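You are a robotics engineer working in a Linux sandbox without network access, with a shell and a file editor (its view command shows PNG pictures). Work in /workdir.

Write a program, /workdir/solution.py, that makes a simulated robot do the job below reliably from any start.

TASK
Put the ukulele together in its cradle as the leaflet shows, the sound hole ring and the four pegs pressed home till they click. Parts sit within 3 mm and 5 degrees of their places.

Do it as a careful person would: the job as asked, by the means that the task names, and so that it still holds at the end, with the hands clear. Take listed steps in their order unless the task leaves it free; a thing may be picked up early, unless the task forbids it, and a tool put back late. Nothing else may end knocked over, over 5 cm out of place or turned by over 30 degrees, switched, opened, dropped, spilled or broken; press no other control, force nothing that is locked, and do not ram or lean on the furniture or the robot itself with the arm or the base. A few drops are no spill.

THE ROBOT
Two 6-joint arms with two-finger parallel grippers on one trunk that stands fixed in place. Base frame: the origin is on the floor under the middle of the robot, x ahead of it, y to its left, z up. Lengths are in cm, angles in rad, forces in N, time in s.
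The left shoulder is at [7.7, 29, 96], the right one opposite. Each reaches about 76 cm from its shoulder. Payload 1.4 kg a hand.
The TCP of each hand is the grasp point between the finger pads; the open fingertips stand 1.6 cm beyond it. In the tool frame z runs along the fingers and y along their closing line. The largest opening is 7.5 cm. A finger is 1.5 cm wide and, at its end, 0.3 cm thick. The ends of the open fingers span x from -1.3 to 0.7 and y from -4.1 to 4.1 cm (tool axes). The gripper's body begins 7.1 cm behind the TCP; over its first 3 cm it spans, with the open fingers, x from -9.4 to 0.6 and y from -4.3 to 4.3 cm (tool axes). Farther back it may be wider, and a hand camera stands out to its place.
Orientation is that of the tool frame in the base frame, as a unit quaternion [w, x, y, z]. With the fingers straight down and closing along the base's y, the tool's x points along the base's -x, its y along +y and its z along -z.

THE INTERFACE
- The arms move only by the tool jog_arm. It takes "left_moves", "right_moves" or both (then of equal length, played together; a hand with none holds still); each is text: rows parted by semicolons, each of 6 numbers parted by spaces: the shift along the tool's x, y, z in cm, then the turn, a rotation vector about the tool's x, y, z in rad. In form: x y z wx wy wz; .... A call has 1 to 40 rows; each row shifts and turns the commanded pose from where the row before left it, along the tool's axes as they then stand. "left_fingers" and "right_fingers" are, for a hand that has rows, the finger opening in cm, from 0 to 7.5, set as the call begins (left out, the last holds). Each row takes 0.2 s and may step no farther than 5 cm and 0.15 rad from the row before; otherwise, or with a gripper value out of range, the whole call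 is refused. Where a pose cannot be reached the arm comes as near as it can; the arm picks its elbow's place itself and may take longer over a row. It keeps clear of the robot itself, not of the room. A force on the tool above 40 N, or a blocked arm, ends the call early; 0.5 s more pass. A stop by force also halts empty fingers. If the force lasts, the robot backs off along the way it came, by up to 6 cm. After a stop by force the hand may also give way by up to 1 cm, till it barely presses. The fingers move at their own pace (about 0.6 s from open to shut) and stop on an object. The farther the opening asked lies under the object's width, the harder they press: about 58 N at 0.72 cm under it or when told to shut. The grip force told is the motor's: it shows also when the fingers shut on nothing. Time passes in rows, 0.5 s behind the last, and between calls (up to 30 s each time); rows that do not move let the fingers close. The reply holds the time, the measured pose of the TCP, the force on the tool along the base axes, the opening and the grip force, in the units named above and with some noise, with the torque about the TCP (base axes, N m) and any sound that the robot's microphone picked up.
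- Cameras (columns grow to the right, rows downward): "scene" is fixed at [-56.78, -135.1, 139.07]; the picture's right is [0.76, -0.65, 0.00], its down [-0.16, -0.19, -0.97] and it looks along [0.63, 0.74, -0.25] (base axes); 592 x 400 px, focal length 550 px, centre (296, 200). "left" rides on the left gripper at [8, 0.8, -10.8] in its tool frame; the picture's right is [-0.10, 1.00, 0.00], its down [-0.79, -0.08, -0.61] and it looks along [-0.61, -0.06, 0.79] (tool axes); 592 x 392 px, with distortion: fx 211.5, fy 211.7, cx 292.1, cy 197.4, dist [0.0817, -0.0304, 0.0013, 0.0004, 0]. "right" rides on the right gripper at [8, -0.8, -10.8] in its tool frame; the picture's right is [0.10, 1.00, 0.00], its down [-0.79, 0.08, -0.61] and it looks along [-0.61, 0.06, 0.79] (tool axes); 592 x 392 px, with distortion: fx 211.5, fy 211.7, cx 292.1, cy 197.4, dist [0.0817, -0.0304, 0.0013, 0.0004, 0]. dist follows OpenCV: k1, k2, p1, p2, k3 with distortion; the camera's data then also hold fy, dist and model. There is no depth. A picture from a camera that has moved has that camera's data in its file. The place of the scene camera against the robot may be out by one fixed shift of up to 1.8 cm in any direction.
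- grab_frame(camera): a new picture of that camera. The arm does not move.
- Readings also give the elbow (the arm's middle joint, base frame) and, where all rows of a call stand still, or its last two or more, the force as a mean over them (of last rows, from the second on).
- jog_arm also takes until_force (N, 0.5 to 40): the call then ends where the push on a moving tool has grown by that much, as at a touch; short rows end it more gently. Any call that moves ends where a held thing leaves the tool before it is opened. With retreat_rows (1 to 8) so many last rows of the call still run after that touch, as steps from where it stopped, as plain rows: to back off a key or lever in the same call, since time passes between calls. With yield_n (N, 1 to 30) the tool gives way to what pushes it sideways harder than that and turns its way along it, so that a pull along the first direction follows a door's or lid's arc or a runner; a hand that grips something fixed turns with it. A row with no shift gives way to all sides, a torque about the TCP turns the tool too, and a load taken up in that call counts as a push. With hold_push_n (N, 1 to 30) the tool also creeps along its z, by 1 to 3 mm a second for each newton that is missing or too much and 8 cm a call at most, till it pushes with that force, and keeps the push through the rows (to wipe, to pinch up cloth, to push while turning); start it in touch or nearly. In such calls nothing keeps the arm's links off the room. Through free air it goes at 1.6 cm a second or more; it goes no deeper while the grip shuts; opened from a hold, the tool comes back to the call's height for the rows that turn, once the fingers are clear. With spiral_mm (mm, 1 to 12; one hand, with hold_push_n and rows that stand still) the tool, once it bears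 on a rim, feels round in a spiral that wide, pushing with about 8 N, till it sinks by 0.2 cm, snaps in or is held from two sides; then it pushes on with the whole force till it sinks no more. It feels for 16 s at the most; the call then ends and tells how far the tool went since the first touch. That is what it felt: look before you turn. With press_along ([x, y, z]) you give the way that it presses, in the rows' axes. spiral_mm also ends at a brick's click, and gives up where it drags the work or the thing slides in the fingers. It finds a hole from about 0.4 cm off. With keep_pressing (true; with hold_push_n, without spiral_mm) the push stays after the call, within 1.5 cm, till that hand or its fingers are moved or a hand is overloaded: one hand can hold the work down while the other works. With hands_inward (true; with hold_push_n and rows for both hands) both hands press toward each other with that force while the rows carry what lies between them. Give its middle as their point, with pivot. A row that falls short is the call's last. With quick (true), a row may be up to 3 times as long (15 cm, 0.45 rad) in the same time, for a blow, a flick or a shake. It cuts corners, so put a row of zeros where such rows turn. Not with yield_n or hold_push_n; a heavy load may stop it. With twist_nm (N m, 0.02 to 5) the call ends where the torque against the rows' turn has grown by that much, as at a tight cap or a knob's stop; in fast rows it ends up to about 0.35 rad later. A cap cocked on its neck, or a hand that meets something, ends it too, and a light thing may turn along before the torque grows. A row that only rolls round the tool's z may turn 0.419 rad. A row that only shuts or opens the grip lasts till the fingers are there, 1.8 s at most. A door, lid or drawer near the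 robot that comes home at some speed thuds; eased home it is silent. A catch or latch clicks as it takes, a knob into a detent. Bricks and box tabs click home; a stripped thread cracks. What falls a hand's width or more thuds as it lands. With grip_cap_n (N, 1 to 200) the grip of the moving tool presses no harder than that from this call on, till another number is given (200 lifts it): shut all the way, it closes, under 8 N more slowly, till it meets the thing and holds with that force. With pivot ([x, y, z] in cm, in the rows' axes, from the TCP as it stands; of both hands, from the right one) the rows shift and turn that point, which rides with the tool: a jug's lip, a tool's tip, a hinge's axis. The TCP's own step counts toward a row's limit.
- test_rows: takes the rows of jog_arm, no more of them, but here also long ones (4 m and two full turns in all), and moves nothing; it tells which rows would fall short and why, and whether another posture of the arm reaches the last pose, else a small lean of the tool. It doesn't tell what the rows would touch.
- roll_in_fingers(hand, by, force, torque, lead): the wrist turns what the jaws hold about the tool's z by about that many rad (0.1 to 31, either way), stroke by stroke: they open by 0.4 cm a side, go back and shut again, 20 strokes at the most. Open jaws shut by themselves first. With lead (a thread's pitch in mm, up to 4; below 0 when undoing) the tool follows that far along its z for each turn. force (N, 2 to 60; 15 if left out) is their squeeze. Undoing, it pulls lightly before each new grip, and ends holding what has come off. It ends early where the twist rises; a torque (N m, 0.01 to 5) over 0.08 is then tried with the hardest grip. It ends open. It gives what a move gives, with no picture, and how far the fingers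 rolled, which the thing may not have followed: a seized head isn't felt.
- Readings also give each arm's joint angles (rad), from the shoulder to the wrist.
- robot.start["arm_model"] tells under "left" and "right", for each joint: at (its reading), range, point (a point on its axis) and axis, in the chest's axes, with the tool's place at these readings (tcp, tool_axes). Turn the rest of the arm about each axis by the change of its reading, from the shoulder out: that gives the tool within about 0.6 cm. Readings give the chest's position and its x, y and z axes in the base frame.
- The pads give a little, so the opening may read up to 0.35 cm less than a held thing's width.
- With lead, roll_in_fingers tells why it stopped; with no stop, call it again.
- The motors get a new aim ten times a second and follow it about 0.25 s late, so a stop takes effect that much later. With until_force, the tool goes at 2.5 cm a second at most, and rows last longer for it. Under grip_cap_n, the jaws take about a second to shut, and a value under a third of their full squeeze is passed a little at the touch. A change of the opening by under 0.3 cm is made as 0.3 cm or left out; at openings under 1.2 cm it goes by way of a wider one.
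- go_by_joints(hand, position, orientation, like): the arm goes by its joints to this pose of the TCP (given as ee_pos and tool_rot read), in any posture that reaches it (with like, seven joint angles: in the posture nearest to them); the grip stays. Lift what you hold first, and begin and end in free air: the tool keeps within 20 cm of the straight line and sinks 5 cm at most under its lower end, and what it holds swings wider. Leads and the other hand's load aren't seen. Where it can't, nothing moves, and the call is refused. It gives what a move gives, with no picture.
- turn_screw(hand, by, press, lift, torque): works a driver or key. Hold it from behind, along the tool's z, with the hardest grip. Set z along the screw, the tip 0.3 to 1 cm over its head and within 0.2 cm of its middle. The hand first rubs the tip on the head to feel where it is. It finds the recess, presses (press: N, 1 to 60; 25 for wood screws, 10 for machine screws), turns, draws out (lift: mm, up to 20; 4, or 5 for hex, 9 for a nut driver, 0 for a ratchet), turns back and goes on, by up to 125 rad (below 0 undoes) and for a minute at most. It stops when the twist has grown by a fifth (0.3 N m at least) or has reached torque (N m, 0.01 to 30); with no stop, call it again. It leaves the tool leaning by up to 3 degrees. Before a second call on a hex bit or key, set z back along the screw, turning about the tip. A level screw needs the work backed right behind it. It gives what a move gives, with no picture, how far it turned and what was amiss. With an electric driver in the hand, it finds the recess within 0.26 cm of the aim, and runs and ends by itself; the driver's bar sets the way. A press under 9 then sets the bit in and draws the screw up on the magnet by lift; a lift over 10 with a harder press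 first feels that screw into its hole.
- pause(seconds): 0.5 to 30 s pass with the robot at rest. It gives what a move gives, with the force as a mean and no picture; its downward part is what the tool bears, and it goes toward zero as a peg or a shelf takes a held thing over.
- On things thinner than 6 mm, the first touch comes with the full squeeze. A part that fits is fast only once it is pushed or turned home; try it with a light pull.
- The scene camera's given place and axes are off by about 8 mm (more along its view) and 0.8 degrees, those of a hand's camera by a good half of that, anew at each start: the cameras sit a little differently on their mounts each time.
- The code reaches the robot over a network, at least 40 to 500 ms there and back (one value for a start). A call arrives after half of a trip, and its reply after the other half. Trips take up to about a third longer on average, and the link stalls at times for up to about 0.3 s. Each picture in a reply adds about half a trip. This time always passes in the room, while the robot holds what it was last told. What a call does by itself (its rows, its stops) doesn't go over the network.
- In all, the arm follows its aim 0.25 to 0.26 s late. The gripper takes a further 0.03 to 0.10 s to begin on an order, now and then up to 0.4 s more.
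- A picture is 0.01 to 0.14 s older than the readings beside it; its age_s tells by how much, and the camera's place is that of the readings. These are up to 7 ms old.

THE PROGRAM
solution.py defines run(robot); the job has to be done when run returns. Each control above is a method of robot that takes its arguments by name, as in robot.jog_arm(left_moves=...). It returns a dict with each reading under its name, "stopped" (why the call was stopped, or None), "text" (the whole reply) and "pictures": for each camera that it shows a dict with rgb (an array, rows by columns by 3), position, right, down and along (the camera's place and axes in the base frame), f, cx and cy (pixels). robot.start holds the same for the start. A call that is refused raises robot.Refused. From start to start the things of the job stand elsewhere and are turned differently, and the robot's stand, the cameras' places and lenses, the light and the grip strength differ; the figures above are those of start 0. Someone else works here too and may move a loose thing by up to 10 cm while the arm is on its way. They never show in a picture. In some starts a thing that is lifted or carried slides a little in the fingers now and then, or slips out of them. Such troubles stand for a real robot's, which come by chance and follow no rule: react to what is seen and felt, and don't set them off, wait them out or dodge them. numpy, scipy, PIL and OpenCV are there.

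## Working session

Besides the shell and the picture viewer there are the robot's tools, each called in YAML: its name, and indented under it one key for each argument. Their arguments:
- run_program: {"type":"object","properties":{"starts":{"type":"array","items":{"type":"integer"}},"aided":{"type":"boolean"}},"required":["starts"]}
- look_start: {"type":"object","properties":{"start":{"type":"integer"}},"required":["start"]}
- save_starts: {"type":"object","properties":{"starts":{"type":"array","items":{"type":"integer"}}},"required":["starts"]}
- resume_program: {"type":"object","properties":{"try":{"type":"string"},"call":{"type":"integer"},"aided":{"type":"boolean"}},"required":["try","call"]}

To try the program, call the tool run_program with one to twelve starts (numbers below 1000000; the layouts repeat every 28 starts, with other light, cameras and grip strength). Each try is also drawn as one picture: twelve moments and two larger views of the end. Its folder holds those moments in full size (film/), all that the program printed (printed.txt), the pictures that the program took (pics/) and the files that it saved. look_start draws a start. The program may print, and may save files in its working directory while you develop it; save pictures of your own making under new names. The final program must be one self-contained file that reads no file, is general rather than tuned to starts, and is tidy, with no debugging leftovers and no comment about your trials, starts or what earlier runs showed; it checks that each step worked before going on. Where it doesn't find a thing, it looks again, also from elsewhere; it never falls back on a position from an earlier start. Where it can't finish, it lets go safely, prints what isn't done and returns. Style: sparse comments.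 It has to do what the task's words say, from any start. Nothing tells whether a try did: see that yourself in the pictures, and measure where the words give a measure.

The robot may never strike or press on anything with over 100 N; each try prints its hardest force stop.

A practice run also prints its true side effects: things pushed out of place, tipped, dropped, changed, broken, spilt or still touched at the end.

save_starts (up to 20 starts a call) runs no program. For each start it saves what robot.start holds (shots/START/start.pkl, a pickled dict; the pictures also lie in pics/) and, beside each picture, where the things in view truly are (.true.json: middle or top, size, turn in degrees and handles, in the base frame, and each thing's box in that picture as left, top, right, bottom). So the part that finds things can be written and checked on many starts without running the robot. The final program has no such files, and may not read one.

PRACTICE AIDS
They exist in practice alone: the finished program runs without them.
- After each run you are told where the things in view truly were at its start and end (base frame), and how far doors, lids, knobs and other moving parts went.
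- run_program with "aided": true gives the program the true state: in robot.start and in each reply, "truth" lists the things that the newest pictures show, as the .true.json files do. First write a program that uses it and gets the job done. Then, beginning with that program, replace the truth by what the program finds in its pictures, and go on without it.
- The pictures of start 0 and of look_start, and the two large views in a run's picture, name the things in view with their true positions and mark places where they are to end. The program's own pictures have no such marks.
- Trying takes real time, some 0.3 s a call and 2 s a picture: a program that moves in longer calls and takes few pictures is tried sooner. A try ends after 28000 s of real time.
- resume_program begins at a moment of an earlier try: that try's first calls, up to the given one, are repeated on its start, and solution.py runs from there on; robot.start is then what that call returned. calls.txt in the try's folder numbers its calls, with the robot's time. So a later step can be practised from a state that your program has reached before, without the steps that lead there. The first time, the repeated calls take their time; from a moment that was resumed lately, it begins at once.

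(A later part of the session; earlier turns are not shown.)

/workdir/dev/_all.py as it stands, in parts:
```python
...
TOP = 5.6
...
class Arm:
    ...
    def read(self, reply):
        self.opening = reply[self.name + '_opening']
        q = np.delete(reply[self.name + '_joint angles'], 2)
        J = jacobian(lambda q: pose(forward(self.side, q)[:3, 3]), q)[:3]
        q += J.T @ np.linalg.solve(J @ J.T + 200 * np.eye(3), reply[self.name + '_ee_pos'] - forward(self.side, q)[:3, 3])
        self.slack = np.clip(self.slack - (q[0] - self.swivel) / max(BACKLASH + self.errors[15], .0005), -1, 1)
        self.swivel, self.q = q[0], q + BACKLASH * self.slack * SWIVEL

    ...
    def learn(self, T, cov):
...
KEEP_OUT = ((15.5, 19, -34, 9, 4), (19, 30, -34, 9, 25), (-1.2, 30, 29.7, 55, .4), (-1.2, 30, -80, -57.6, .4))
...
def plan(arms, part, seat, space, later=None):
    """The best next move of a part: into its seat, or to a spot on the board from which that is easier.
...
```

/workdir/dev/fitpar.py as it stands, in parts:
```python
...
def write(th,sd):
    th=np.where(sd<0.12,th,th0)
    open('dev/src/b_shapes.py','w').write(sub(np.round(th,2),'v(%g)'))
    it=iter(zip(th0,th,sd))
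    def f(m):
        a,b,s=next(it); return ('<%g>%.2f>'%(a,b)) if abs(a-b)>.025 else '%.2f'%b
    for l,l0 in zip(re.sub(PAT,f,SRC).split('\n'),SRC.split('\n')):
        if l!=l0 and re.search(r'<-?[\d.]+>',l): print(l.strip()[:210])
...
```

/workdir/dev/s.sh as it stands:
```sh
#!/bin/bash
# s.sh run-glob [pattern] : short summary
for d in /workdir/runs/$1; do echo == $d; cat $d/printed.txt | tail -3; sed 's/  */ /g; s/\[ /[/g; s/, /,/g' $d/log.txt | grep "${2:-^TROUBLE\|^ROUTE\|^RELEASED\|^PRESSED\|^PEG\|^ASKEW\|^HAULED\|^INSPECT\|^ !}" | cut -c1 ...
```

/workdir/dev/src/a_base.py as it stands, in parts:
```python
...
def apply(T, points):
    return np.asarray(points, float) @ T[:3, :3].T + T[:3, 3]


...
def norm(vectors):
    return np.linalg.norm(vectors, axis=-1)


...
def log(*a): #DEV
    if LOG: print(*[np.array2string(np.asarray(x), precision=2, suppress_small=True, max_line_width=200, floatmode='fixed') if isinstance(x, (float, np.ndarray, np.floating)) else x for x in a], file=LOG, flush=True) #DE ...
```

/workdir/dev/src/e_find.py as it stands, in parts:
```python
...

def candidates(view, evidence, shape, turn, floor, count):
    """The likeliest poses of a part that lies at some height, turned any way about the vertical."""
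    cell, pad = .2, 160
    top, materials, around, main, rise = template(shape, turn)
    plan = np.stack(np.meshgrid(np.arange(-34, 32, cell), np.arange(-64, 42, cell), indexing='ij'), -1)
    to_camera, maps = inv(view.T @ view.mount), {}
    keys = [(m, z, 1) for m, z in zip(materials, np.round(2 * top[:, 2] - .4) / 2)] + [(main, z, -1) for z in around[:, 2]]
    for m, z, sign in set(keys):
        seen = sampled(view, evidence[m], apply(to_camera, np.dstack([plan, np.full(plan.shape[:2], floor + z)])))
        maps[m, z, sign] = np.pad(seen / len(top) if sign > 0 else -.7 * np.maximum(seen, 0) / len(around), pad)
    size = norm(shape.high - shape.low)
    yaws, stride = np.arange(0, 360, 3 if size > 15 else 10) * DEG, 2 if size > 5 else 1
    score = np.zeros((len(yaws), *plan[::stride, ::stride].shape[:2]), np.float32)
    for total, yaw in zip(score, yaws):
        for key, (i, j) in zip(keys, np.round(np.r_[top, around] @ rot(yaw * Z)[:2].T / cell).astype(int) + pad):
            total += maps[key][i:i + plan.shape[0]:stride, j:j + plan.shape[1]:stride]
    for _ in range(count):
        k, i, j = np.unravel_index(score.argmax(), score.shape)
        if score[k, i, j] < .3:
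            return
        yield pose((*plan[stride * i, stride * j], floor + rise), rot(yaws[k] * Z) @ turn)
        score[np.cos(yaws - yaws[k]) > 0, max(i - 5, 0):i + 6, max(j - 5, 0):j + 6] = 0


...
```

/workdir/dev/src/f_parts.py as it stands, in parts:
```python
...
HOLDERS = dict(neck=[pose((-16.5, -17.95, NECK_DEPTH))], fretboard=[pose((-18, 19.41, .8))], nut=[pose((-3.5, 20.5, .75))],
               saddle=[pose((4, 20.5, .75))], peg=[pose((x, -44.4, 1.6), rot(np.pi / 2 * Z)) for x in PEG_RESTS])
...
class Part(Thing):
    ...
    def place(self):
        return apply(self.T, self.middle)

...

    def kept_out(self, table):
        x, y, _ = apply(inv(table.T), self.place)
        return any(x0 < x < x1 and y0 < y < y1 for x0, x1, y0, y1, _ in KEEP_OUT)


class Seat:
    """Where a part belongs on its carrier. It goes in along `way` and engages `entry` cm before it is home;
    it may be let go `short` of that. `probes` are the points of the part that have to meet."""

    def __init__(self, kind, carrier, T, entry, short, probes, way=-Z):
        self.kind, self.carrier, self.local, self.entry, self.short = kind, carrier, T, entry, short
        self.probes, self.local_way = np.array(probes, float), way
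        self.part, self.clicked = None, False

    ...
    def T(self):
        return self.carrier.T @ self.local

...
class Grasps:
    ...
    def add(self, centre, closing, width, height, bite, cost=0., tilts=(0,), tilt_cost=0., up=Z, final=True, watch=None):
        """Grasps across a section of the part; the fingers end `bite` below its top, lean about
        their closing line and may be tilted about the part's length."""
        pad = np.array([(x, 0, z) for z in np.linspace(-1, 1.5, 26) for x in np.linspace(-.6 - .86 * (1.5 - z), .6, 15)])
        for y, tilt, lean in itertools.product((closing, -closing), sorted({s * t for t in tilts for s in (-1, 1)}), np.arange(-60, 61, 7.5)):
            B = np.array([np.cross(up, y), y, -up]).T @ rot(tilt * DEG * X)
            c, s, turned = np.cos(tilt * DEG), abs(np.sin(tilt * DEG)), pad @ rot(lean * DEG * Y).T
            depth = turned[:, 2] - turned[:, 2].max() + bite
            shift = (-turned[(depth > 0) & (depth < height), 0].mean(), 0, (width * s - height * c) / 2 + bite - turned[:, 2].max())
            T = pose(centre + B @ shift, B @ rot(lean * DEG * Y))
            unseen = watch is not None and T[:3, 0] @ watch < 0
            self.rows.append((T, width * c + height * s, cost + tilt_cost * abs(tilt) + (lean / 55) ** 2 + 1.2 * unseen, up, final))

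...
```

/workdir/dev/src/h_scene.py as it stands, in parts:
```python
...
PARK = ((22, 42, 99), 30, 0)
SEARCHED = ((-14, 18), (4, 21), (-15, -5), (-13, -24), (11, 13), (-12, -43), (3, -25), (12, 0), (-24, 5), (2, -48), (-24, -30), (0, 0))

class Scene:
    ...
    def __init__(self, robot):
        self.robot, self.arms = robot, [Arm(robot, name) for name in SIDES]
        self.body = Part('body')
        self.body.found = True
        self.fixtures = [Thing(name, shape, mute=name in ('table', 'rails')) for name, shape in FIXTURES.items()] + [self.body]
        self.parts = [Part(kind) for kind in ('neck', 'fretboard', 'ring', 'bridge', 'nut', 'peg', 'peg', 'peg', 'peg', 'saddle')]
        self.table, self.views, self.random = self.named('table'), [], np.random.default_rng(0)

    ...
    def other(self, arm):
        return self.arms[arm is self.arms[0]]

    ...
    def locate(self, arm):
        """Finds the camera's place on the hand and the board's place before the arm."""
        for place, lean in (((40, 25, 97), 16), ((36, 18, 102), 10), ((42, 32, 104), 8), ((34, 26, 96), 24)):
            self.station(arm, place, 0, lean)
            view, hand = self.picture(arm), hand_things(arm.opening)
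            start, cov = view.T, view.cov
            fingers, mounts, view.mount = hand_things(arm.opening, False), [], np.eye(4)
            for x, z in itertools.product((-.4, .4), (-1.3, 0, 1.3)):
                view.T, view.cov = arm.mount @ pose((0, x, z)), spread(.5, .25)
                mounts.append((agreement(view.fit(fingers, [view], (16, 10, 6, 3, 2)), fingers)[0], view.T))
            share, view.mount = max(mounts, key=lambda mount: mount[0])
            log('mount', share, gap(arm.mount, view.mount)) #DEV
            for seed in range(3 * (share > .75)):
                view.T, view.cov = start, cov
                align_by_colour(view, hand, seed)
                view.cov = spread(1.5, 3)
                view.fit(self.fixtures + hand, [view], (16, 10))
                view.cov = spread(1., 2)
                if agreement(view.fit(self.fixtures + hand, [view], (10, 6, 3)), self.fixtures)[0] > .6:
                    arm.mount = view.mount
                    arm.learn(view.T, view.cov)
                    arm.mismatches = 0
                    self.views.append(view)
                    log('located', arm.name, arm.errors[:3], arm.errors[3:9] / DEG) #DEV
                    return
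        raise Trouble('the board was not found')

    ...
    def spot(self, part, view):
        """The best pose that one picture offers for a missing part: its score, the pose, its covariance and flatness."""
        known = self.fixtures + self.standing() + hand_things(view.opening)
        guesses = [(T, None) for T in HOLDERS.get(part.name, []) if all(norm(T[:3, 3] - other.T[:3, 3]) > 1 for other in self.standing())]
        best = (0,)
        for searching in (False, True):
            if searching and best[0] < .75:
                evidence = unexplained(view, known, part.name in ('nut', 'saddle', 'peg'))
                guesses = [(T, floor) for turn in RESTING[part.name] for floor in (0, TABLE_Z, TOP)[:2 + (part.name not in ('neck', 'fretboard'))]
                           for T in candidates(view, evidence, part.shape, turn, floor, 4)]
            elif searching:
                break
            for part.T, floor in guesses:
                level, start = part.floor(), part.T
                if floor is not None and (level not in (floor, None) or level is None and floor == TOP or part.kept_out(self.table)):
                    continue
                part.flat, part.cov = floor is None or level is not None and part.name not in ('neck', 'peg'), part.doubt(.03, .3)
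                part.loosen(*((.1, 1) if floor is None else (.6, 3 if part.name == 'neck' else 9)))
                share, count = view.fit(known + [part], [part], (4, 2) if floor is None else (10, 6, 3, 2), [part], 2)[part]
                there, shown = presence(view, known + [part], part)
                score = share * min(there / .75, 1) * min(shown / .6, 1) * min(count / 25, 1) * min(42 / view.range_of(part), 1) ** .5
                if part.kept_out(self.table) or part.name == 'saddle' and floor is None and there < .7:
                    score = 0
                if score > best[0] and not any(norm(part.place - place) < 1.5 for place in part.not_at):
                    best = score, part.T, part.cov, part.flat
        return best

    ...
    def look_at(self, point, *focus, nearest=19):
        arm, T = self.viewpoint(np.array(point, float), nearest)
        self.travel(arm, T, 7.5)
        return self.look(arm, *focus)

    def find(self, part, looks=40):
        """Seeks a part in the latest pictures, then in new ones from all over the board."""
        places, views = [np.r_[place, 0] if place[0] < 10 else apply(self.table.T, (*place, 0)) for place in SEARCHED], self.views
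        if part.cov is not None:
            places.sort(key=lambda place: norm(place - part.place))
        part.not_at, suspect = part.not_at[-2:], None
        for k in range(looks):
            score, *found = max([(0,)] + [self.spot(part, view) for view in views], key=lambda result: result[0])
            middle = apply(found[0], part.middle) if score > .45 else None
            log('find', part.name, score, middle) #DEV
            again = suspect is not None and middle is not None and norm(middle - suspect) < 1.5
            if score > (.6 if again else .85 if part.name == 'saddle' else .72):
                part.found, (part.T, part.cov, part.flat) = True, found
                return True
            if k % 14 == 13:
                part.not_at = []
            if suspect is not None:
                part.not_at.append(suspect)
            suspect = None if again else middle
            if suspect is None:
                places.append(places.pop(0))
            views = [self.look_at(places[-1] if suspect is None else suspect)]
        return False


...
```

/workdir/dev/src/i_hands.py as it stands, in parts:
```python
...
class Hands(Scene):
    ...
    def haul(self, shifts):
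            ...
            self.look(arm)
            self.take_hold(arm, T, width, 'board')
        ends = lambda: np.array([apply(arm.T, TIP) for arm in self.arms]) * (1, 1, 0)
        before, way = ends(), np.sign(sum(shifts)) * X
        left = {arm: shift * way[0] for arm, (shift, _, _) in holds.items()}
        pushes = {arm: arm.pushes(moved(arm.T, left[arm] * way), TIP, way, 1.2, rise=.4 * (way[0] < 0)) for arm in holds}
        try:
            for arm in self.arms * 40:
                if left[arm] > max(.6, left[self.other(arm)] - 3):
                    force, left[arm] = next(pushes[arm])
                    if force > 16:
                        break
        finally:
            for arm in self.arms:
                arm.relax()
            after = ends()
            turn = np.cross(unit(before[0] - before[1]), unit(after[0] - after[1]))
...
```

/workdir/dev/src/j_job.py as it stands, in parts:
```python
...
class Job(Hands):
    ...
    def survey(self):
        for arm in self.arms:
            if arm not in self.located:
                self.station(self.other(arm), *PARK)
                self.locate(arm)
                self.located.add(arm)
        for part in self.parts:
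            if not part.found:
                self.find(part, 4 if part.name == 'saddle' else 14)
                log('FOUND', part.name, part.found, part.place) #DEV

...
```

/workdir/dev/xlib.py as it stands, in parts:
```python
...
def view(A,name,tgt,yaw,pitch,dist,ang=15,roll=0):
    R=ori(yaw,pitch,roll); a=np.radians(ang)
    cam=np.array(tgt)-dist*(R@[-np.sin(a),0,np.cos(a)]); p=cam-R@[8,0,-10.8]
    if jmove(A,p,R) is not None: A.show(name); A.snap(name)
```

```bash
cd /workdir/dev; ./s.sh '034_start12' '^TROUBLE\|^ROUTE\|^RELEASED\|^FOUND\|^HAULED\|^ !\|^insert\|^poked\|^CHECK'; ./s.sh '034_start0' '^TROUBLE\|^ROUTE\|^RELEASED\|^FOUND\|^HAULED\|^ !\|^insert\|^poked\|^CHECK'; sed 's/  */ /g' ../runs/034_start1/log.txt | grep -v "^ adv" | head -52 | cut -c1-150; ls ../runs/034_start14; cat mont.py
```

```text
== /workdir/runs/034_start12
FOUND neck True [-16.44 -32.15 2.32]
FOUND fretboard True [-17.99 11.86 1.05]
FOUND ring True [-11.06 20.36 0.55]
FOUND bridge True [-5.35 -20.10 0.45]
FOUND nut True [6.85 -48.21 0.55]
FOUND peg True [-6.72 -48.01 1.60]
FOUND peg True [5.99 -48.10 1.61]
FOUND peg True [-2.50 -48.06 1.60]
FOUND peg True [1.75 -48.07 1.61]
FOUND saddle True [4.97 23.33 0.56]
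CHECKPOINT 1 done 0 call 26 pics 10 t 133
HAULED [3.97 0.65] 1.92 [-53.72 -4.14 -75.34] T[54.0,2.4,78.0] y-92.0 t0 T[54.0,2.4,78.0] y-92.0 t0
HAULED [3.97 0.65] 1.92 [-52.40 -3.81 -74.80] T[54.0,2.4,78.0] y-92.0 t0 T[54.0,2.4,78.0] y-92.0 t0
CHECKPOINT 2 done 0 call 87 pics 14 t 279
ROUTE bridge 2.70 right lean/tilt [-15.00 0.00] [-0.31 0.00 1.78] [-5.36 -20.03 0.49] [-13.00 -9.98 0.00]
CHECKPOINT 3 done 0 call 124 pics 19 t 329
ROUTE neck 0.51 right lean/tilt [22.50 0.00] [0.00 -1.72 0.42] [-15.43 -35.16 2.29] True
poked 3.87 [0.09 0.00 3.83 2.46 -0.67 -0.04] T[52.7,-23.7,82.5] y-94.0 t2 T[54.0,2.4,78.0] y-92.0 t0
insert neck 0 3.87 [-0.00 0.00 0.00] [-0.15 -0.18 -3.84 -0.15 -0.18 -3.90] T[52.7,-23.7,82.5] y-94.0 t2 T[54.0,2.4,78.0] y-92.0 t0
poked 4.31 [0.07 0.24 4.27 2.26 -0.35 0.02] T[52.7,-23.4,83.1] y-93.0 t2 T[54.0,2.4,78.0] y-92.0 t0
insert neck 1 4.31 [0.02 0.01 -0.00] [-0.10 -0.40 -4.28 -0.10 -0.40 -4.34] T[52.7,-23.4,83.1] y-93.0 t2 T[54.0,2.4,78.0] y-92.0 t0
poked 3.96 [-0.24 0.09 3.93 1.75 0.03 0.40] T[52.5,-23.6,82.8] y-93.0 t2 T[54.0,2.4,78.0] y-92.0 t0
insert neck 2 3.96 [-0.02 -0.00 0.00] [0.24 -0.22 -3.93 0.25 -0.22 -3.98] T[52.5,-23.6,82.8] y-93.0 t2 T[54.0,2.4,78.0] y-92.0 t0
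poked 3.93 [-0.04 0.03 3.89 2.43 -0.45 -0.61] T[52.4,-23.6,82.6] y-94.0 t3 T[54.0,2.4,78.0] y-92.0 t0
insert neck 3 3.93 [-0.16 0.10 0.00] [0.01 -0.21 -3.90 -0.01 -0.20 -3.96] T[52.4,-23.6,82.6] y-94.0 t3 T[54.0,2.4,78.0] y-92.0 t0
poked 4.43 [-0.08 -0.08 4.28 8.07 0.74 -1.31] T[52.3,-23.7,82.6] y-94.0 t3 T[54.0,2.4,78.0] y-92.0 t0
insert neck 4 4.43 [-0.06 -0.08 0.00] [0.12 -0.51 -4.32 0.09 -0.50 -4.53] T[52.3,-23.7,82.6] y-94.0 t3 T[54.0,2.4,78.0] y-92.0 t0
poked 4.10 [0.10 0.29 4.06 3.07 -0.31 0.23] T[52.8,-23.4,82.7] y-93.0 t1 T[54.0,2.4,78.0] y-92.0 t0
insert neck 5 4.10 [0.05 0.06 -0.00] [-0.13 -0.51 -4.06 -0.12 -0.51 -4.14] T[52.8,-23.4,82.7] y-93.0 t1 T[54.0,2.4,78.0] y-92.0 t0
poked 3.71 [0.12 -0.12 3.71 -0.03 -0.34 -0.03] T[52.7,-23.7,82.7] y-94.0 t1 T[54.0,2.4,78.0] y-92.0 t0
insert neck 6 -0.64 [0.06 -0.08 -0.00] [0.08 0.23 0.63 0.10 0.23 0.64] T[52.8,-23.8,78.7] y-93.0 t1 T[54.0,2.3,78.0] y-93.0 t0
RELEASED neck [0.12 -0.24 1.07] False T[52.8,-23.8,78.7] y-93.0 t0 T[54.0,2.3,78.0] y-92.0 t0
CHECKPOINT 4 done 1 call 304 pics 39 t 584
== /workdir/runs/034_start0
FOUND neck True [-22.63 -33.95 0.38]
FOUND fretboard True [-17.90 11.93 1.05]
FOUND ring True [-10.46 18.12 0.55]
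FOUND bridge True [-18.33 -2.95 0.45]
FOUND nut True [9.06 -49.03 0.45]
FOUND peg True [-6.67 -47.88 1.60]
FOUND peg True [-2.48 -47.95 1.60]
FOUND peg True [1.83 -48.10 1.64]
FOUND peg True [5.95 -48.04 1.61]
FOUND saddle True [6.30 15.11 0.55]
CHECKPOINT 1 done 0 call 27 pics 11 t 166
ROUTE neck 4.09 left lean/tilt [-15.00 0.00] [0.00 -1.57 0.40] [-22.86 -33.98 0.78] [-13.00 1.04 4.43]
HAULED [9.38 0.67] 1.13 [-53.27 -13.41 -74.80] T[53.7,12.5,78.0] y-91.0 t0 T[53.7,12.5,78.0] y-91.0 t0
HAULED [9.38 0.67] 1.13 [-51.86 -13.40 -75.18] T[53.7,12.5,78.0] y-91.0 t0 T[53.7,12.5,78.0] y-91.0 t0
CHECKPOINT 2 done 0 call 134 pics 20 t 417
CHECKPOINT 3 done 0 call 134 pics 20 t 417
ROUTE neck 0.95 left lean/tilt [-37.50 0.00] [0.00 -1.38 0.36] [-12.63 -13.18 1.54] True
poked 3.36 [0.01 -0.07 3.36 -0.10 0.19 0.47] T[53.4,-13.6,82.1] y-91.0 t0 T[53.7,12.5,78.0] y-91.0 t0
insert neck 0 -0.27 [0.00 0.00 0.00] [0.01 0.11 0.26 0.02 0.11 0.27] T[53.5,-13.6,78.6] y-91.0 t0 T[53.8,12.5,78.0] y-91.0 t0
RELEASED neck [0.11 0.09 0.19] False T[53.5,-13.6,78.7] y-91.0 t0 T[53.8,12.5,78.0] y-90.0 t0
CHECKPOINT 4 done 1 call 195 pics 27 t 556
mount 0.90 [ 0.30 0.43 0.91 -0.00 0.00 -0.00]
located left [-57.52 -12.54 -74.92] [-0.67 0.16 0.14 1.45 -2.03 4.85]
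mount 0.89 [-0.30 0.34 0.38 0.00 -0.00 -0.00]
located right [-57.36 -13.19 -74.89] [-0.31 0.14 0.13 1.78 -1.40 2.30]
find neck 0.90 [-16.44 -32.09 2.27]
FOUND neck True [-16.44 -32.09 2.27]
find fretboard 0.92 [-18.00 11.94 1.06]
FOUND fretboard True [-18.00 11.94 1.06]
find ring 0.03 None
travel right (np.int64(4), 0, 0) [-35.73 -54.33 24.17]
travel left (np.int64(4), 0, 0) [-14.02 17.06 7.72]
look left 0.94 1141 [-0.36 -0.07 -0.12 0.22 -0.12 0.03] body 0.91 133 fretboard 0.96 801
 snap 1
find ring 0.00 None
travel left (np.int64(4), 0, 0) [ 2.86 19.17 7.35]
look left 0.73 329 [ 0.50 0.32 0.10 -0.30 0.48 -0.27] body 0.74 92
 snap 2
find ring 0 None
travel left (np.int64(4), 3, 0) [-13.49 -5.91 9.04]
look left 0.90 1065 [-0.11 0.24 0.08 -0.30 -0.18 0.20] body 0.92 145 neck 0.87 148 fretboard 0.96 451
 snap 3
find ring 0.05 None
travel left (np.int64(4), 0, 0) [-35.83 28.26 24.12]
travel right (np.int64(4), 0, 0) [-11.18 -21.47 9.39]
look right 0.85 402 [ 0.14 -0.33 0.13 0.50 0.46 0.22] body 0.88 50 neck 0.93 151
 snap 4
find ring 0.07 None
travel right (np.int64(4), 0, 0) [-36.11 -54.32 24.18]
travel left (np.int64(4), 0, 0) [ 5.51 12.99 12.62]
look left 0.65 250 [-0.13 -0.20 -0.09 -0.10 -0.17 0.05] body 0.50 155
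 snap 5
find ring 0 None
travel left (np.int64(4), 0, 0) [-35.78 28.32 24.09]
travel right (np.int64(4), 0, 0) [-12.18 -42.03 12.46]
look right 0.80 858 [-0.45 0.08 -0.14 -0.62 -0.51 -0.04] neck 0.84 428
 snap 6
find ring 0.06 None
travel right (np.int64(4), 0, 0) [ 0.94 -24.47 9.52]
look right 0.75 470 [ 0.26 -0.11 0.01 0.30 0.80 -0.45] body 0.81 219
 snap 7
find ring 0 None
travel right (np.int64(4), 0, 0) [-35.79 -54.25 24.24]
travel left (np.int64(4), 0, 0) [ 3.48 1.80 17.78]
look left 0.77 362 [ 0.03 0.09 0.21 0.29 0.19 -0.01] body 0.78 208
 snap 8
find ring 0.03 None
travel left (np.int64(4), 0, 0) [-19.78 2.48 8.85]
look left 0.89 1216 [-0.06 0.10 -0.06 -0.21 -0.57 0.04] body 0.83 35 neck 0.77 139 fretboard 0.97 718
 snap 9
find ring 0.44 None
travel left (np.int64(4), 0, 0) [-35.61 28.38 24.05]
travel right (np.int64(4), 0, 0) [ -1.31 -46.85 6.55]
calls.txt
ck1.pkl
ck2.pkl
film
film.png
log.txt
o001.jpg
o002.jpg
o003.jpg
o004.jpg
pics
printed.txt
solution.py
import sys, cv2, numpy as np
def mont(files, out, cols=3, scale=1.0, labels=None):
    ims=[cv2.imread(f) if isinstance(f,str) else f for f in files]
    ims=[cv2.resize(i,None,fx=scale,fy=scale,interpolation=cv2.INTER_CUBIC if scale>1 else cv2.INTER_AREA) for i in ims]
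    h=max(i.shape[0] for i in ims); w=max(i.shape[1] for i in ims)
    rows=(len(ims)+cols-1)//cols
    M=np.zeros((rows*h,cols*w,3),np.uint8)
    for k,i in enumerate(ims):
        r,c=divmod(k,cols); M[r*h:r*h+i.shape[0],c*w:c*w+i.shape[1]]=i
        l=labels[k] if labels else str(k)
        cv2.putText(M,l,(c*w+4,r*h+16),cv2.FONT_HERSHEY_SIMPLEX,0.5,(0,255,255),1)
    cv2.imwrite(out,M)
if __name__=='__main__':
    mont(sys.argv[4:],sys.argv[1],int(sys.argv[2]),float(sys.argv[3]),[f.split('/')[-1][:-4] for f in sys.argv[4:]])
def crop(f,x0,y0,x1,y1,s): return cv2.resize(cv2.imread(f)[y0:y1,x0:x1],None,fx=s,fy=s,interpolation=cv2.INTER_CUBIC)
```

```bash
cd /workdir/dev; ls ../runs/034_start1/pics | head -8; P=../runs; python mont.py /tmp/m.png 2 1.3 $(ls $P/034_start1/pics/*left.png | sed -n '2p;3p') $(ls $P/034_start12/pics/*left.png | sed -n '1p') $(ls $P/034_start0/pics/*left.png | sed -n '1p')
```

```text
000_left.json
000_left.png
000_right.json
000_right.png
000_scene.json
000_scene.png
004_left.json
004_left.png
```

View /tmp/m.png

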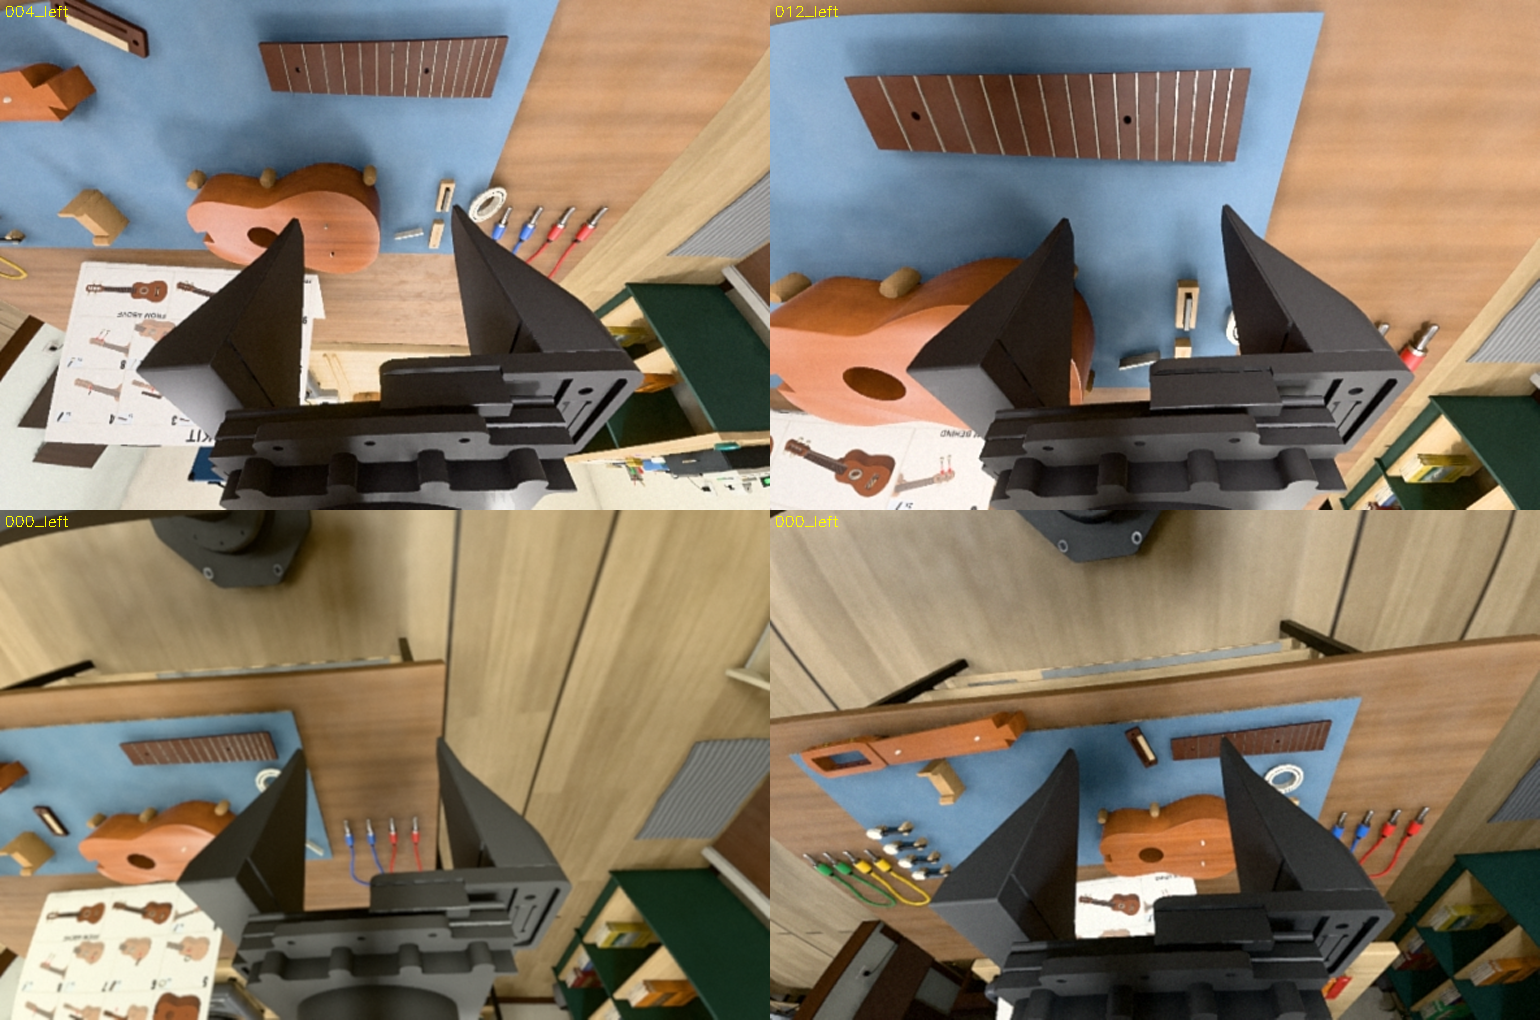

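```bash
cd /workdir/dev; sed 's/  */ /g; s/\[ /[/g; s/, /,/g' ../runs/034_start12/log.txt | sed -n '/^ROUTE neck/,$p' | grep -v "^travel" | cut -c1-175 | head -42
```

```text
ROUTE neck 0.51 right lean/tilt [22.50 0.00] [0.00 -1.72 0.42] [-15.43 -35.16 2.29] True
look right 0.82 519 [0.08 -0.10 -0.06 -0.11 -0.16 0.55] body 0.62 78 neck 0.92 148 bridge 0.93 21
 snap 19
look right 0.79 470 [0.06 0.03 -0.03 0.05 -0.29 0.04] body 0.40 46 neck 0.87 135 bridge 0.98 22
 snap 20
 adv 1.44 0 [0.03 0.01 0.01] [0.22 0.18 0.00] T[54.0,2.4,78.0] y-92.0 t0
 adv 1.01 0.45 [-0.00 -0.02 -0.01] [0.11 0.03 -0.01] T[54.0,2.4,78.0] y-92.0 t0
 adv 0.61 0.45 [0.01 0.01 0.01] [0.03 0.07 -0.12] T[54.0,2.4,78.0] y-92.0 t0
 adv 0.10 0.45 [-0.02 0.00 0.00] [0.12 0.09 -0.07] T[54.0,2.4,78.0] y-92.0 t0
 adv -0.04 0.15 [0.02 -0.03 -0.01] [0.15 0.09 -0.07] T[54.0,2.4,78.0] y-92.0 t0
gripped neck 4.31 4.25 [-0.03 -0.01 -0.04 0.18 -0.02 0.45]
look right 0.83 425 [-0.02 -0.06 0.06 0.13 0.08 0.10] body 0.72 84 neck 0.61 133 bridge 0.99 82
 held [0.01 -0.03 0.10 -1.30 -0.47 -0.44] [-16.03 -35.17 5.51] [3.48 -1.40] T[36.9,-32.2,80.0] y-92.0 t2 T[54.0,2.4,78.0] y-92.0 t0
 refit neck 0.61 0.90 0.48
 snap 21
look right 0.82 466 [-0.14 -0.12 0.03 0.16 0.24 -0.26] body 0.92 174 neck 0.73 99 bridge 0.76 164
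 held [-0.02 -0.06 -0.16 1.34 0.04 1.24] [0.24 -26.39 8.91] [-0.27 1.53] T[53.1,-23.9,84.1] y-91.0 t2 T[54.0,2.4,78.0] y-92.0 t0
 snap 22
look right 0.84 472 [0.02 -0.04 -0.03 -0.10 0.19 -0.11] body 0.93 175 neck 0.69 101 bridge 0.81 170
 held [-0.01 0.02 -0.11 -0.42 -0.28 0.14] [-0.22 -26.24 8.49] [0.54 -0.38] T[52.6,-23.7,83.6] y-93.0 t1 T[54.0,2.4,78.0] y-92.0 t0
 refit neck 0.69 1.00 0.50
 snap 23
poke [-0.00 0.00 0.00] T[52.7,-23.8,83.4] y-94.0 t2 T[54.0,2.4,78.0] y-92.0 t0
 adv 0.97 0 [0.03 -0.02 0.00 0.03 -0.02 -0.00] [0.11 -0.07 -0.07] T[52.7,-23.8,83.4] y-94.0 t2 T[54.0,2.4,78.0] y-92.0 t0
 adv 0.78 0.25 [-0.04 -0.04 0.00 -0.03 -0.04 -0.00] [0.24 -0.11 0.27] T[52.5,-23.8,83.3] y-94.0 t2 T[54.0,2.4,78.0] y-92.0 t0
 adv 0.38 0.25 [-0.11 -0.05 0.00 -0.12 -0.05 -0.00] [0.25 -0.10 -0.02] T[52.5,-23.8,82.9] y-94.0 t2 T[54.0,2.4,78.0] y-92.0 t0
 adv 0.19 0.25 [0.04 0.13 -0.01 0.04 0.13 0.01] [-0.14 0.46 -0.22] T[52.7,-23.6,82.6] y-94.0 t2 T[54.0,2.4,78.0] y-92.0 t0
 adv 0.19 0.19 [0.04 0.13 -0.01 0.04 0.13 0.01] [-0.14 0.47 -0.22] T[52.7,-23.6,82.6] y-94.0 t2 T[54.0,2.4,78.0] y-92.0 t0
 adv 0.18 0.38 [0.05 0.13 -0.01 0.04 0.13 0.01] [-0.14 0.46 -0.22] T[52.7,-23.6,82.6] y-94.0 t2 T[54.0,2.4,78.0] y-92.0 t0
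 adv 0.16 0.55 [0.04 0.17 -0.01 0.03 0.17 0.01] [-0.10 0.59 -0.23] T[52.7,-23.6,82.5] y-94.0 t2 T[54.0,2.4,78.0] y-92.0 t0
 adv 0.15 0.71 [0.05 0.17 -0.01 0.05 0.17 0.01] [-0.12 0.59 -0.23] T[52.7,-23.7,82.5] y-94.0 t2 T[54.0,2.4,78.0] y-92.0 t0
look right 0.83 466 [-0.18 0.04 -0.02 -0.11 -0.14 0.21] body 0.94 163 neck 0.70 97 bridge 0.78 174
 held [-0.01 0.01 0.08 1.92 -0.43 -0.07] [-0.21 -26.12 7.00] [0.66 2.48] T[52.7,-23.7,82.5] y-94.0 t2 T[54.0,2.4,78.0] y-92.0 t0
 snap 24
poked 3.87 [0.09 0.00 3.83 2.46 -0.67 -0.04] T[52.7,-23.7,82.5] y-94.0 t2 T[54.0,2.4,78.0] y-92.0 t0
insert neck 0 3.87 [-0.00 0.00 0.00] [-0.15 -0.18 -3.84 -0.15 -0.18 -3.90] T[52.7,-23.7,82.5] y-94.0 t2 T[54.0,2.4,78.0] y-92.0 t0
look right 0.83 465 [0.09 -0.05 0.01 0.04 0.14 -0.06] body 0.93 172 neck 0.74 99 bridge 0.79 168
 held [-0.00 -0.03 -0.08 -1.55 -0.19 0.11] [-0.20 -26.30 8.73] [0.32 -1.36] T[52.7,-23.7,84.0] y-93.0 t2 T[54.0,2.4,78.0] y-92.0 t0
 snap 25
poke [0.02 0.01 -0.00] T[52.6,-23.6,83.3] y-94.0 t2 T[54.0,2.4,78.0] y-92.0 t0
 adv 0.81 0 [0.07 -0.03 0.00 0.07 -0.03 -0.00] [-0.20 -0.11 -0.12] T[52.6,-23.6,83.3] y-94.0 t2 T[54.0,2.4,78.0] y-92.0 t0
 adv 0.59 0.25 [0.04 -0.04 0.00 0.03 -0.04 -0.00] [-0.22 -0.10 -0.13] T[52.6,-23.6,83.1] y-94.0 t2 T[54.0,2.4,78.0] y-92.0 t0
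```

```bash
cd /workdir/dev; P=../runs/034_start12; python - <<'E'
from mont import *
P='../runs/034_start12/'
import glob
a=cv2.imread(P+'o023.jpg'); print(a.shape)
cv2.imwrite('/tmp/m.png',a)
E
```

```text
(784, 1184, 3)
```

View /tmp/m.png

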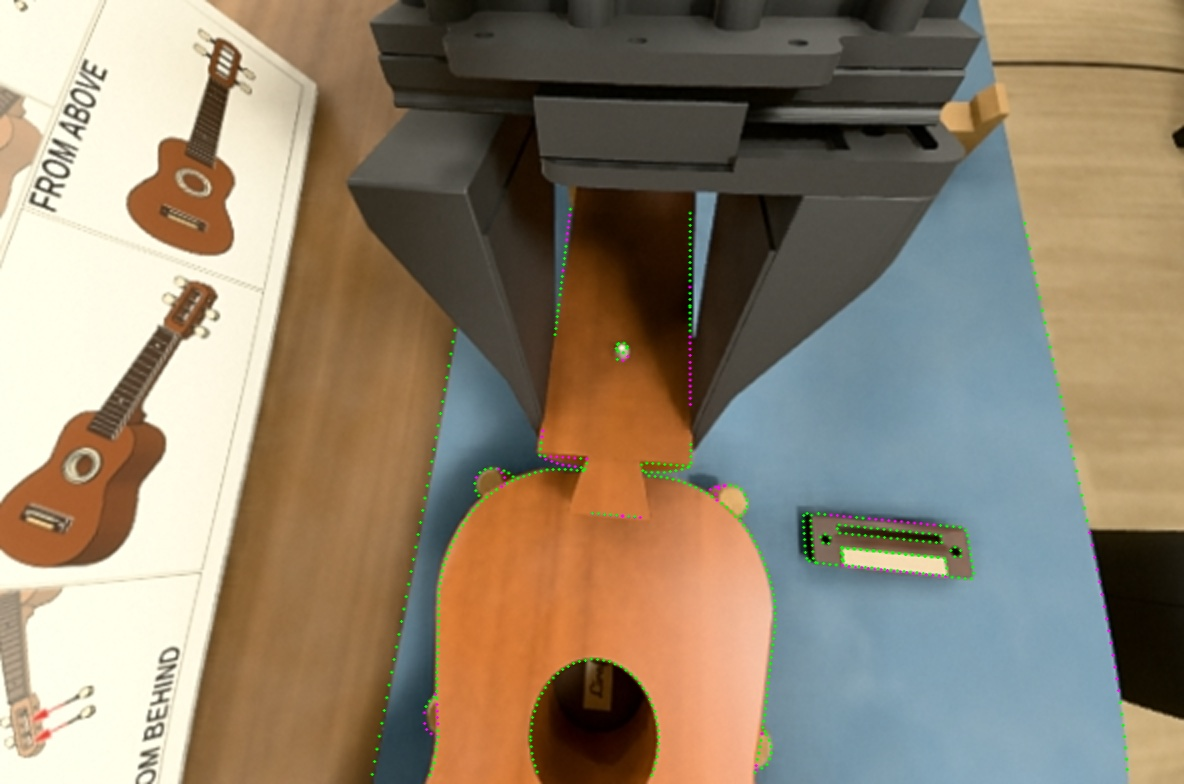

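```bash
cd /workdir/dev; cat > ed.py <<'E'
def sub(f,a,b,n=1):
    s=open('/workdir/dev/src/'+f).read(); assert s.count(a)>=1,(f,a); open('/workdir/dev/src/'+f,'w').write(s.replace(a,b) if n==0 else s.replace(a,b,n))
def between(f,a,b,new):
    s=open('/workdir/dev/src/'+f).read(); i=s.index(a); j=s.index(b,i) if b else len(s); open('/workdir/dev/src/'+f,'w').write(s[:i]+new+s[j:])
E
python - <<'E'
from ed import *
sub('f_parts.py',"unseen = watch is not None and T[:3, 0] @ watch < 0","unseen = 0 if watch is None else max(9 - (apply(T, (8, 0, -10.8)) - centre) @ watch, 0)")
sub('f_parts.py',"+ 1.2 * unseen","+ .2 * unseen")
sub('f_parts.py',"their closing line and may be tilted about the part's length.","their closing line and may be tilted about the part's length. The camera should stand toward `watch`.")
between('f_parts.py',"    def kept_out","class Seat","\n")
sub('e_find.py',"def candidates(view, evidence, shape, turn, floor, count):","""def kept_out(points, table):
    x, y = np.moveaxis((points - table[:2, 3]) @ table[:2, :2], -1, 0)
    return (x > 17.5) | np.any([(x0 < x) & (x < x1) & (y0 < y) & (y < y1) for x0, x1, y0, y1, _ in KEEP_OUT], 0)


def candidates(view, evidence, shape, turn, floor, table, count):""")
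sub('e_find.py',"    for _ in range(count):\n","    score[:, kept_out(plan[::stride, ::stride], table)] = 0\n    for _ in range(count):\n")
f='h_scene.py'
sub(f,"turn, floor, 4)]","turn, floor, self.table.T, 4)]")
sub(f," or level is None and floor == TOP or part.kept_out(self.table)):"," or level is None and floor == TOP):")
sub(f,"if part.kept_out(self.table) or part.name","if kept_out(part.place[:2], self.table.T) or part.name")
sub(f,"'bridge', 'nut', 'peg', 'peg', 'peg', 'peg', 'saddle')","'bridge', 'peg', 'peg', 'peg', 'peg', 'nut', 'saddle')")
between(f,"    def find(self","SNAPS",'''    def glance(self, point):
        try:
            return [self.look_at(point)]
        except Trouble:
            if any(arm.mismatches > 1 for arm in self.arms):
                raise
            return []

    def find(self, part, looks=40):
        """Seeks a part in the latest pictures, then in new ones from all over the board.

        A weak find, and a thin part outside its holder, count only if a second picture shows the same.
        """
        places = [np.r_[place, 0] if place[0] < 10 else apply(self.table.T, (*place, 0)) for place in SEARCHED]
        homes = [apply(T, part.middle) for T in HOLDERS.get(part.name, [])]
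        if part.cov is not None:
            places.sort(key=lambda place: norm(place - part.place))
        part.not_at, suspect, views = part.not_at[-2:], None, self.views
        for k in range(looks):
            score, *found = max([(0,)] + [self.spot(part, view) for view in views], key=lambda result: result[0])
            middle = apply(found[0], part.middle) if score > .45 else None
            log('find', part.name, score, middle) #DEV
            again = suspect is not None and middle is not None and norm(middle - suspect) < 1.5
            plain = part.name not in THIN or middle is not None and any(norm(middle - home) < .5 for home in homes)
            if score > .6 and again or score > .72 and plain:
                part.found, (part.T, part.cov, part.flat) = True, found
                return True
            if suspect is not None:
                part.not_at.append(suspect)
            if k % 14 == 13:
                part.not_at = []
            suspect = None if again else middle
            if suspect is None:
                places.append(places.pop(0))
            views = self.glance(places[-1] if suspect is None else suspect)
        return False


''')
sub(f,"part.name in ('nut', 'saddle', 'peg'))","part.name in THIN)")
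sub(f,"SEARCHED = ((-14, 18), (4, 21),","THIN = ('nut', 'saddle', 'peg')\nSEARCHED = ((4, 21), (-10, 22),")
sub(f,"(-12, -43), (3, -25)","(-5, -46), (3, -25)")
f='j_job.py'
sub(f,"        for part in self.parts:\n            if not part.found:\n                self.find","        for place in (0, -47, 0), (1, 21, 0):\n            self.glance(place)\n        for part in self.parts:\n            if not part.found:\n                self.find")
sub(f,"4 if part.name == 'saddle' else 14","6 if part.name == 'saddle' else 14")
sub('i_hands.py',"left[arm] > max(.6, left[self.other(arm)] - 3)","left[arm] > max(0, left[self.other(arm)] - 2)")
sub('h_scene.py',"        arm.learn(view.T, view.cov)\n        self.views = ","        arm.learn(view.T, view.cov)\n        self.views = ")
E
echo "{'all':dict(also=('body','neck'))}" > cfg.txt; python build.py run_a.py
```

```text
(no output)
```

run_program:
  starts: [1,14,12,13]
  aided: true

```text
start 1: the program ran to its end; ended at 1039 s after 616 calls; force stops 1, the hardest at 40 N; side effects: uk bridge on the floor; picture: runs/035_start1/film.png
truly, at the start (base frame, cm): ukulele neck middle [41.5, -19.2, 77.2], turned -90.0 degrees; ukulele fretboard middle [40.0, 25.0, 76.0], turned -90.0 degrees; ebony string nut middle [54.5, 33.5, 76.2], turned -90.0 degrees; ukulele bridge middle [37.1, 1.3, 75.4], turned 152.0 degrees; bridge saddle middle [62.0, 29.3, 75.4], turned 18.0 degrees; sound hole ring middle [56.0, 39.3, 75.4], turned -36.0 degrees; friction peg middle [51.3, -35.0, 76.5], turned 0.0 degrees; friction peg middle [55.5, -35.0, 76.5], turned 0.0 degrees; friction peg middle [59.7, -35.0, 76.5], turned 0.0 degrees; friction peg middle [63.9, -35.0, 76.5], turned 0.0 degrees; blue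 patch plug middle [60.5, 43.2, 74.7], turned -90.0 degrees; blue patch plug middle [60.5, 47.4, 74.7], turned -90.0 degrees; red patch plug middle [60.5, 51.6, 74.7], turned -90.0 degrees
truly, at the end (base frame, cm): ukulele neck middle [52.8, -14.0, 78.7], turned -91.0 degrees; ukulele fretboard middle [52.4, -6.8, 81.2], turned -90.0 degrees; ebony string nut middle [52.4, -18.0, 80.7], turned -91.0 degrees; ukulele bridge middle [44.1, -22.6, 0.5], turned -49.0 degrees; bridge saddle middle [57.8, 28.6, 75.4], turned 16.0 degrees; sound hole ring middle [52.5, 39.7, 75.1], turned -43.0 degrees; friction peg middle [45.1, -35.3, 76.5], turned -1.0 degrees; friction peg middle [49.3, -35.4, 76.5], turned -1.0 degrees; friction peg middle [53.5, -35.5, 76.5], turned -1.0 degrees; friction peg middle [57.7, -35.7, 76.5], turned -1.0 degrees
truly, parts that move: teal box left front ear turns from 90 (shut) to 0 (open) degrees: -0 at the start, -0 to -0 on the way, -0 at the end
Gave up: the right arm was stopped: out of reach
Gave up: the right arm was stopped: out of reach
Not fitted: nut, ring, bridge, saddle, peg, peg, peg, peg

start 14: the program ran to its end; ended at 1471 s after 852 calls; force stops 0; side effects: none; picture: runs/035_start14/film.png
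truly, at the start (base frame, cm): ukulele neck middle [51.5, -14.2, 77.2], turned -90.0 degrees; ukulele fretboard middle [50.0, 30.0, 76.0], turned -90.0 degrees; ebony string nut middle [64.5, 38.5, 76.2], turned -90.0 degrees; ukulele bridge middle [44.0, 12.5, 74.5], turned 177.0 degrees; bridge saddle middle [73.1, 42.5, 75.4], turned 59.0 degrees; sound hole ring middle [57.0, 38.5, 75.4], turned -90.0 degrees; friction peg middle [61.3, -30.0, 76.5], turned 0.0 degrees; friction peg middle [65.5, -30.0, 76.5], turned 0.0 degrees; friction peg middle [69.7, -30.0, 76.5], turned 0.0 degrees; friction peg middle [73.9, -30.0, 76.5], turned 0.0 degrees
truly, at the end (base frame, cm): ukulele neck middle [52.7, -8.9, 78.7], turned -92.0 degrees; ukulele fretboard middle [52.0, -1.1, 81.2], turned -89.0 degrees; ebony string nut middle [58.0, -13.0, 75.4], turned -94.0 degrees; ukulele bridge middle [34.0, 11.5, 75.4], turned 177.0 degrees; bridge saddle middle [60.0, 41.4, 75.4], turned 56.0 degrees; sound hole ring middle [43.9, 38.4, 75.4], turned -94.0 degrees; friction peg middle [44.7, -30.2, 76.3], turned 21.0 degrees; friction peg middle [48.6, -30.5, 76.5], turned 2.0 degrees; friction peg middle [53.1, -30.6, 76.3], turned 21.0 degrees; friction peg middle [57.0, -30.9, 76.5], turned 2.0 degrees; ukulele body middle [53.6, 17.2, 78.0], turned -92.0 degrees
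solution.py:919: RuntimeWarning: invalid value encountered in log
  wanted, found = (np.log((c + 25) / (behind[shown] + 25)) for c in (colour[shown], seen[shown] / gain))
Gave up: the nut cannot be taken
Gave up: the right arm was stopped: out of reach
Not fitted: nut, ring, bridge, saddle, peg, peg, peg, peg

start 12: the program ran to its end; ended at 813 s after 585 calls; force stops 0; side effects: none; picture: runs/035_start12/film.png
truly, at the start (base frame, cm): ukulele neck middle [41.5, -29.2, 77.2], turned -90.0 degrees; ukulele fretboard middle [40.0, 15.0, 76.0], turned -90.0 degrees; ebony string nut middle [54.5, 23.5, 76.2], turned -90.0 degrees; ukulele bridge middle [52.6, -17.1, 75.4], turned -99.0 degrees; bridge saddle middle [63.0, 26.3, 75.4], turned -54.0 degrees; sound hole ring middle [47.0, 23.5, 75.4], turned -90.0 degrees; friction peg middle [51.3, -45.0, 76.5], turned 0.0 degrees; friction peg middle [55.5, -45.0, 76.5], turned 0.0 degrees; friction peg middle [59.7, -45.0, 76.5], turned 0.0 degrees; friction peg middle [63.9, -45.0, 76.5], turned 0.0 degrees; ukulele work board middle [51.5, -11.0, 76.9], turned -90.0 degrees; red patch plug middle [60.5, 41.6, 74.7], turned -90.0 degrees; blue patch plug middle [60.5, 37.4, 74.7], turned -90.0 degrees; red patch plug middle [60.5, 45.8, 74.7], turned -90.0 degrees; blue patch plug middle [60.5, 33.2, 74.7], turned -90.0 degrees; ukulele body middle [58.0, 3.0, 78.0], turned -90.0 degrees
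truly, at the end (base frame, cm): ukulele neck middle [51.4, -24.0, 78.7], turned -94.0 degrees; ukulele fretboard middle [51.2, -39.1, 80.3], turned 87.0 degrees; ukulele bridge middle [39.5, -7.1, 75.4], turned -123.0 degrees; bridge saddle middle [59.1, 25.3, 75.4], turned -57.0 degrees; sound hole ring middle [43.0, 23.3, 75.4], turned -93.0 degrees; friction peg middle [44.0, -45.3, 76.5], turned -2.0 degrees; friction peg middle [48.2, -45.5, 76.5], turned -2.0 degrees; friction peg middle [52.4, -45.7, 76.5], turned -2.0 degrees; friction peg middle [56.6, -45.9, 76.5], turned -2.0 degrees; ukulele work board middle [45.8, -11.4, 76.9], turned -93.0 degrees
Gave up: the nut cannot be taken
Gave up: the right arm was stopped: out of reach
Gave up: the right arm was stopped: out of reach
Not fitted: nut, ring, bridge, saddle, peg, peg, peg, peg

start 13: the program ran to its end; ended at 1390 s after 539 calls; force stops 0; side effects: none; picture: runs/035_start13/film.png
truly, at the start (base frame, cm): ukulele neck middle [40.6, -7.2, 76.2], turned -27.0 degrees; ukulele fretboard middle [30.0, 35.0, 76.0], turned -90.0 degrees; ebony string nut middle [44.5, 43.5, 76.2], turned -90.0 degrees; ukulele bridge middle [26.7, 18.5, 75.4], turned 11.0 degrees; bridge saddle middle [49.8, 41.2, 75.4], turned 61.0 degrees; sound hole ring middle [37.7, 41.2, 75.4], turned 74.0 degrees; friction peg middle [41.3, -25.0, 76.5], turned 0.0 degrees; friction peg middle [45.5, -25.0, 76.5], turned 0.0 degrees; friction peg middle [49.7, -25.0, 76.5], turned 0.0 degrees; friction peg middle [53.9, -25.0, 76.5], turned 0.0 degrees; ukulele body middle [48.0, 23.0, 78.0], turned -90.0 degrees; ukulele work board middle [41.5, 9.0, 76.9], turned -90.0 degrees;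 green patch plug middle [50.5, -43.6, 74.7], turned -90.0 degrees; yellow patch plug middle [50.5, -39.4, 74.7], turned -90.0 degrees; green patch plug middle [50.5, -47.8, 74.7], turned -90.0 degrees; yellow patch plug middle [50.5, -35.2, 74.7], turned -90.0 degrees
truly, at the end (base frame, cm): ukulele neck middle [47.5, -3.1, 78.7], turned -92.0 degrees; ukulele fretboard middle [47.7, 3.8, 80.9], turned -92.0 degrees; ebony string nut middle [47.0, -8.9, 80.7], turned 78.0 degrees; friction peg middle [41.3, -25.0, 76.5], turned 0.0 degrees; friction peg middle [45.5, -25.0, 76.5], turned 0.0 degrees; friction peg middle [49.7, -25.0, 76.5], turned 0.0 degrees; friction peg middle [53.9, -25.0, 76.5], turned 0.0 degrees; green patch plug middle [50.5, -43.6, 74.7], turned -90.0 degrees; yellow patch plug middle [50.5, -39.4, 74.7], turned -90.0 degrees; ukulele body middle [48.0, 23.1, 78.0], turned -91.0 degrees; green patch plug middle [50.5, -47.8, 74.7], turned -90.0 degrees; yellow patch plug middle [50.5, -35.2, 74.7], turned -90.0 degrees; blue patch plug middle [50.5, 53.2, 74.7], turned -90.0 degrees
Gave up: the nut cannot be taken
Not fitted: nut, ring, bridge, saddle, peg, peg, peg, peg
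```

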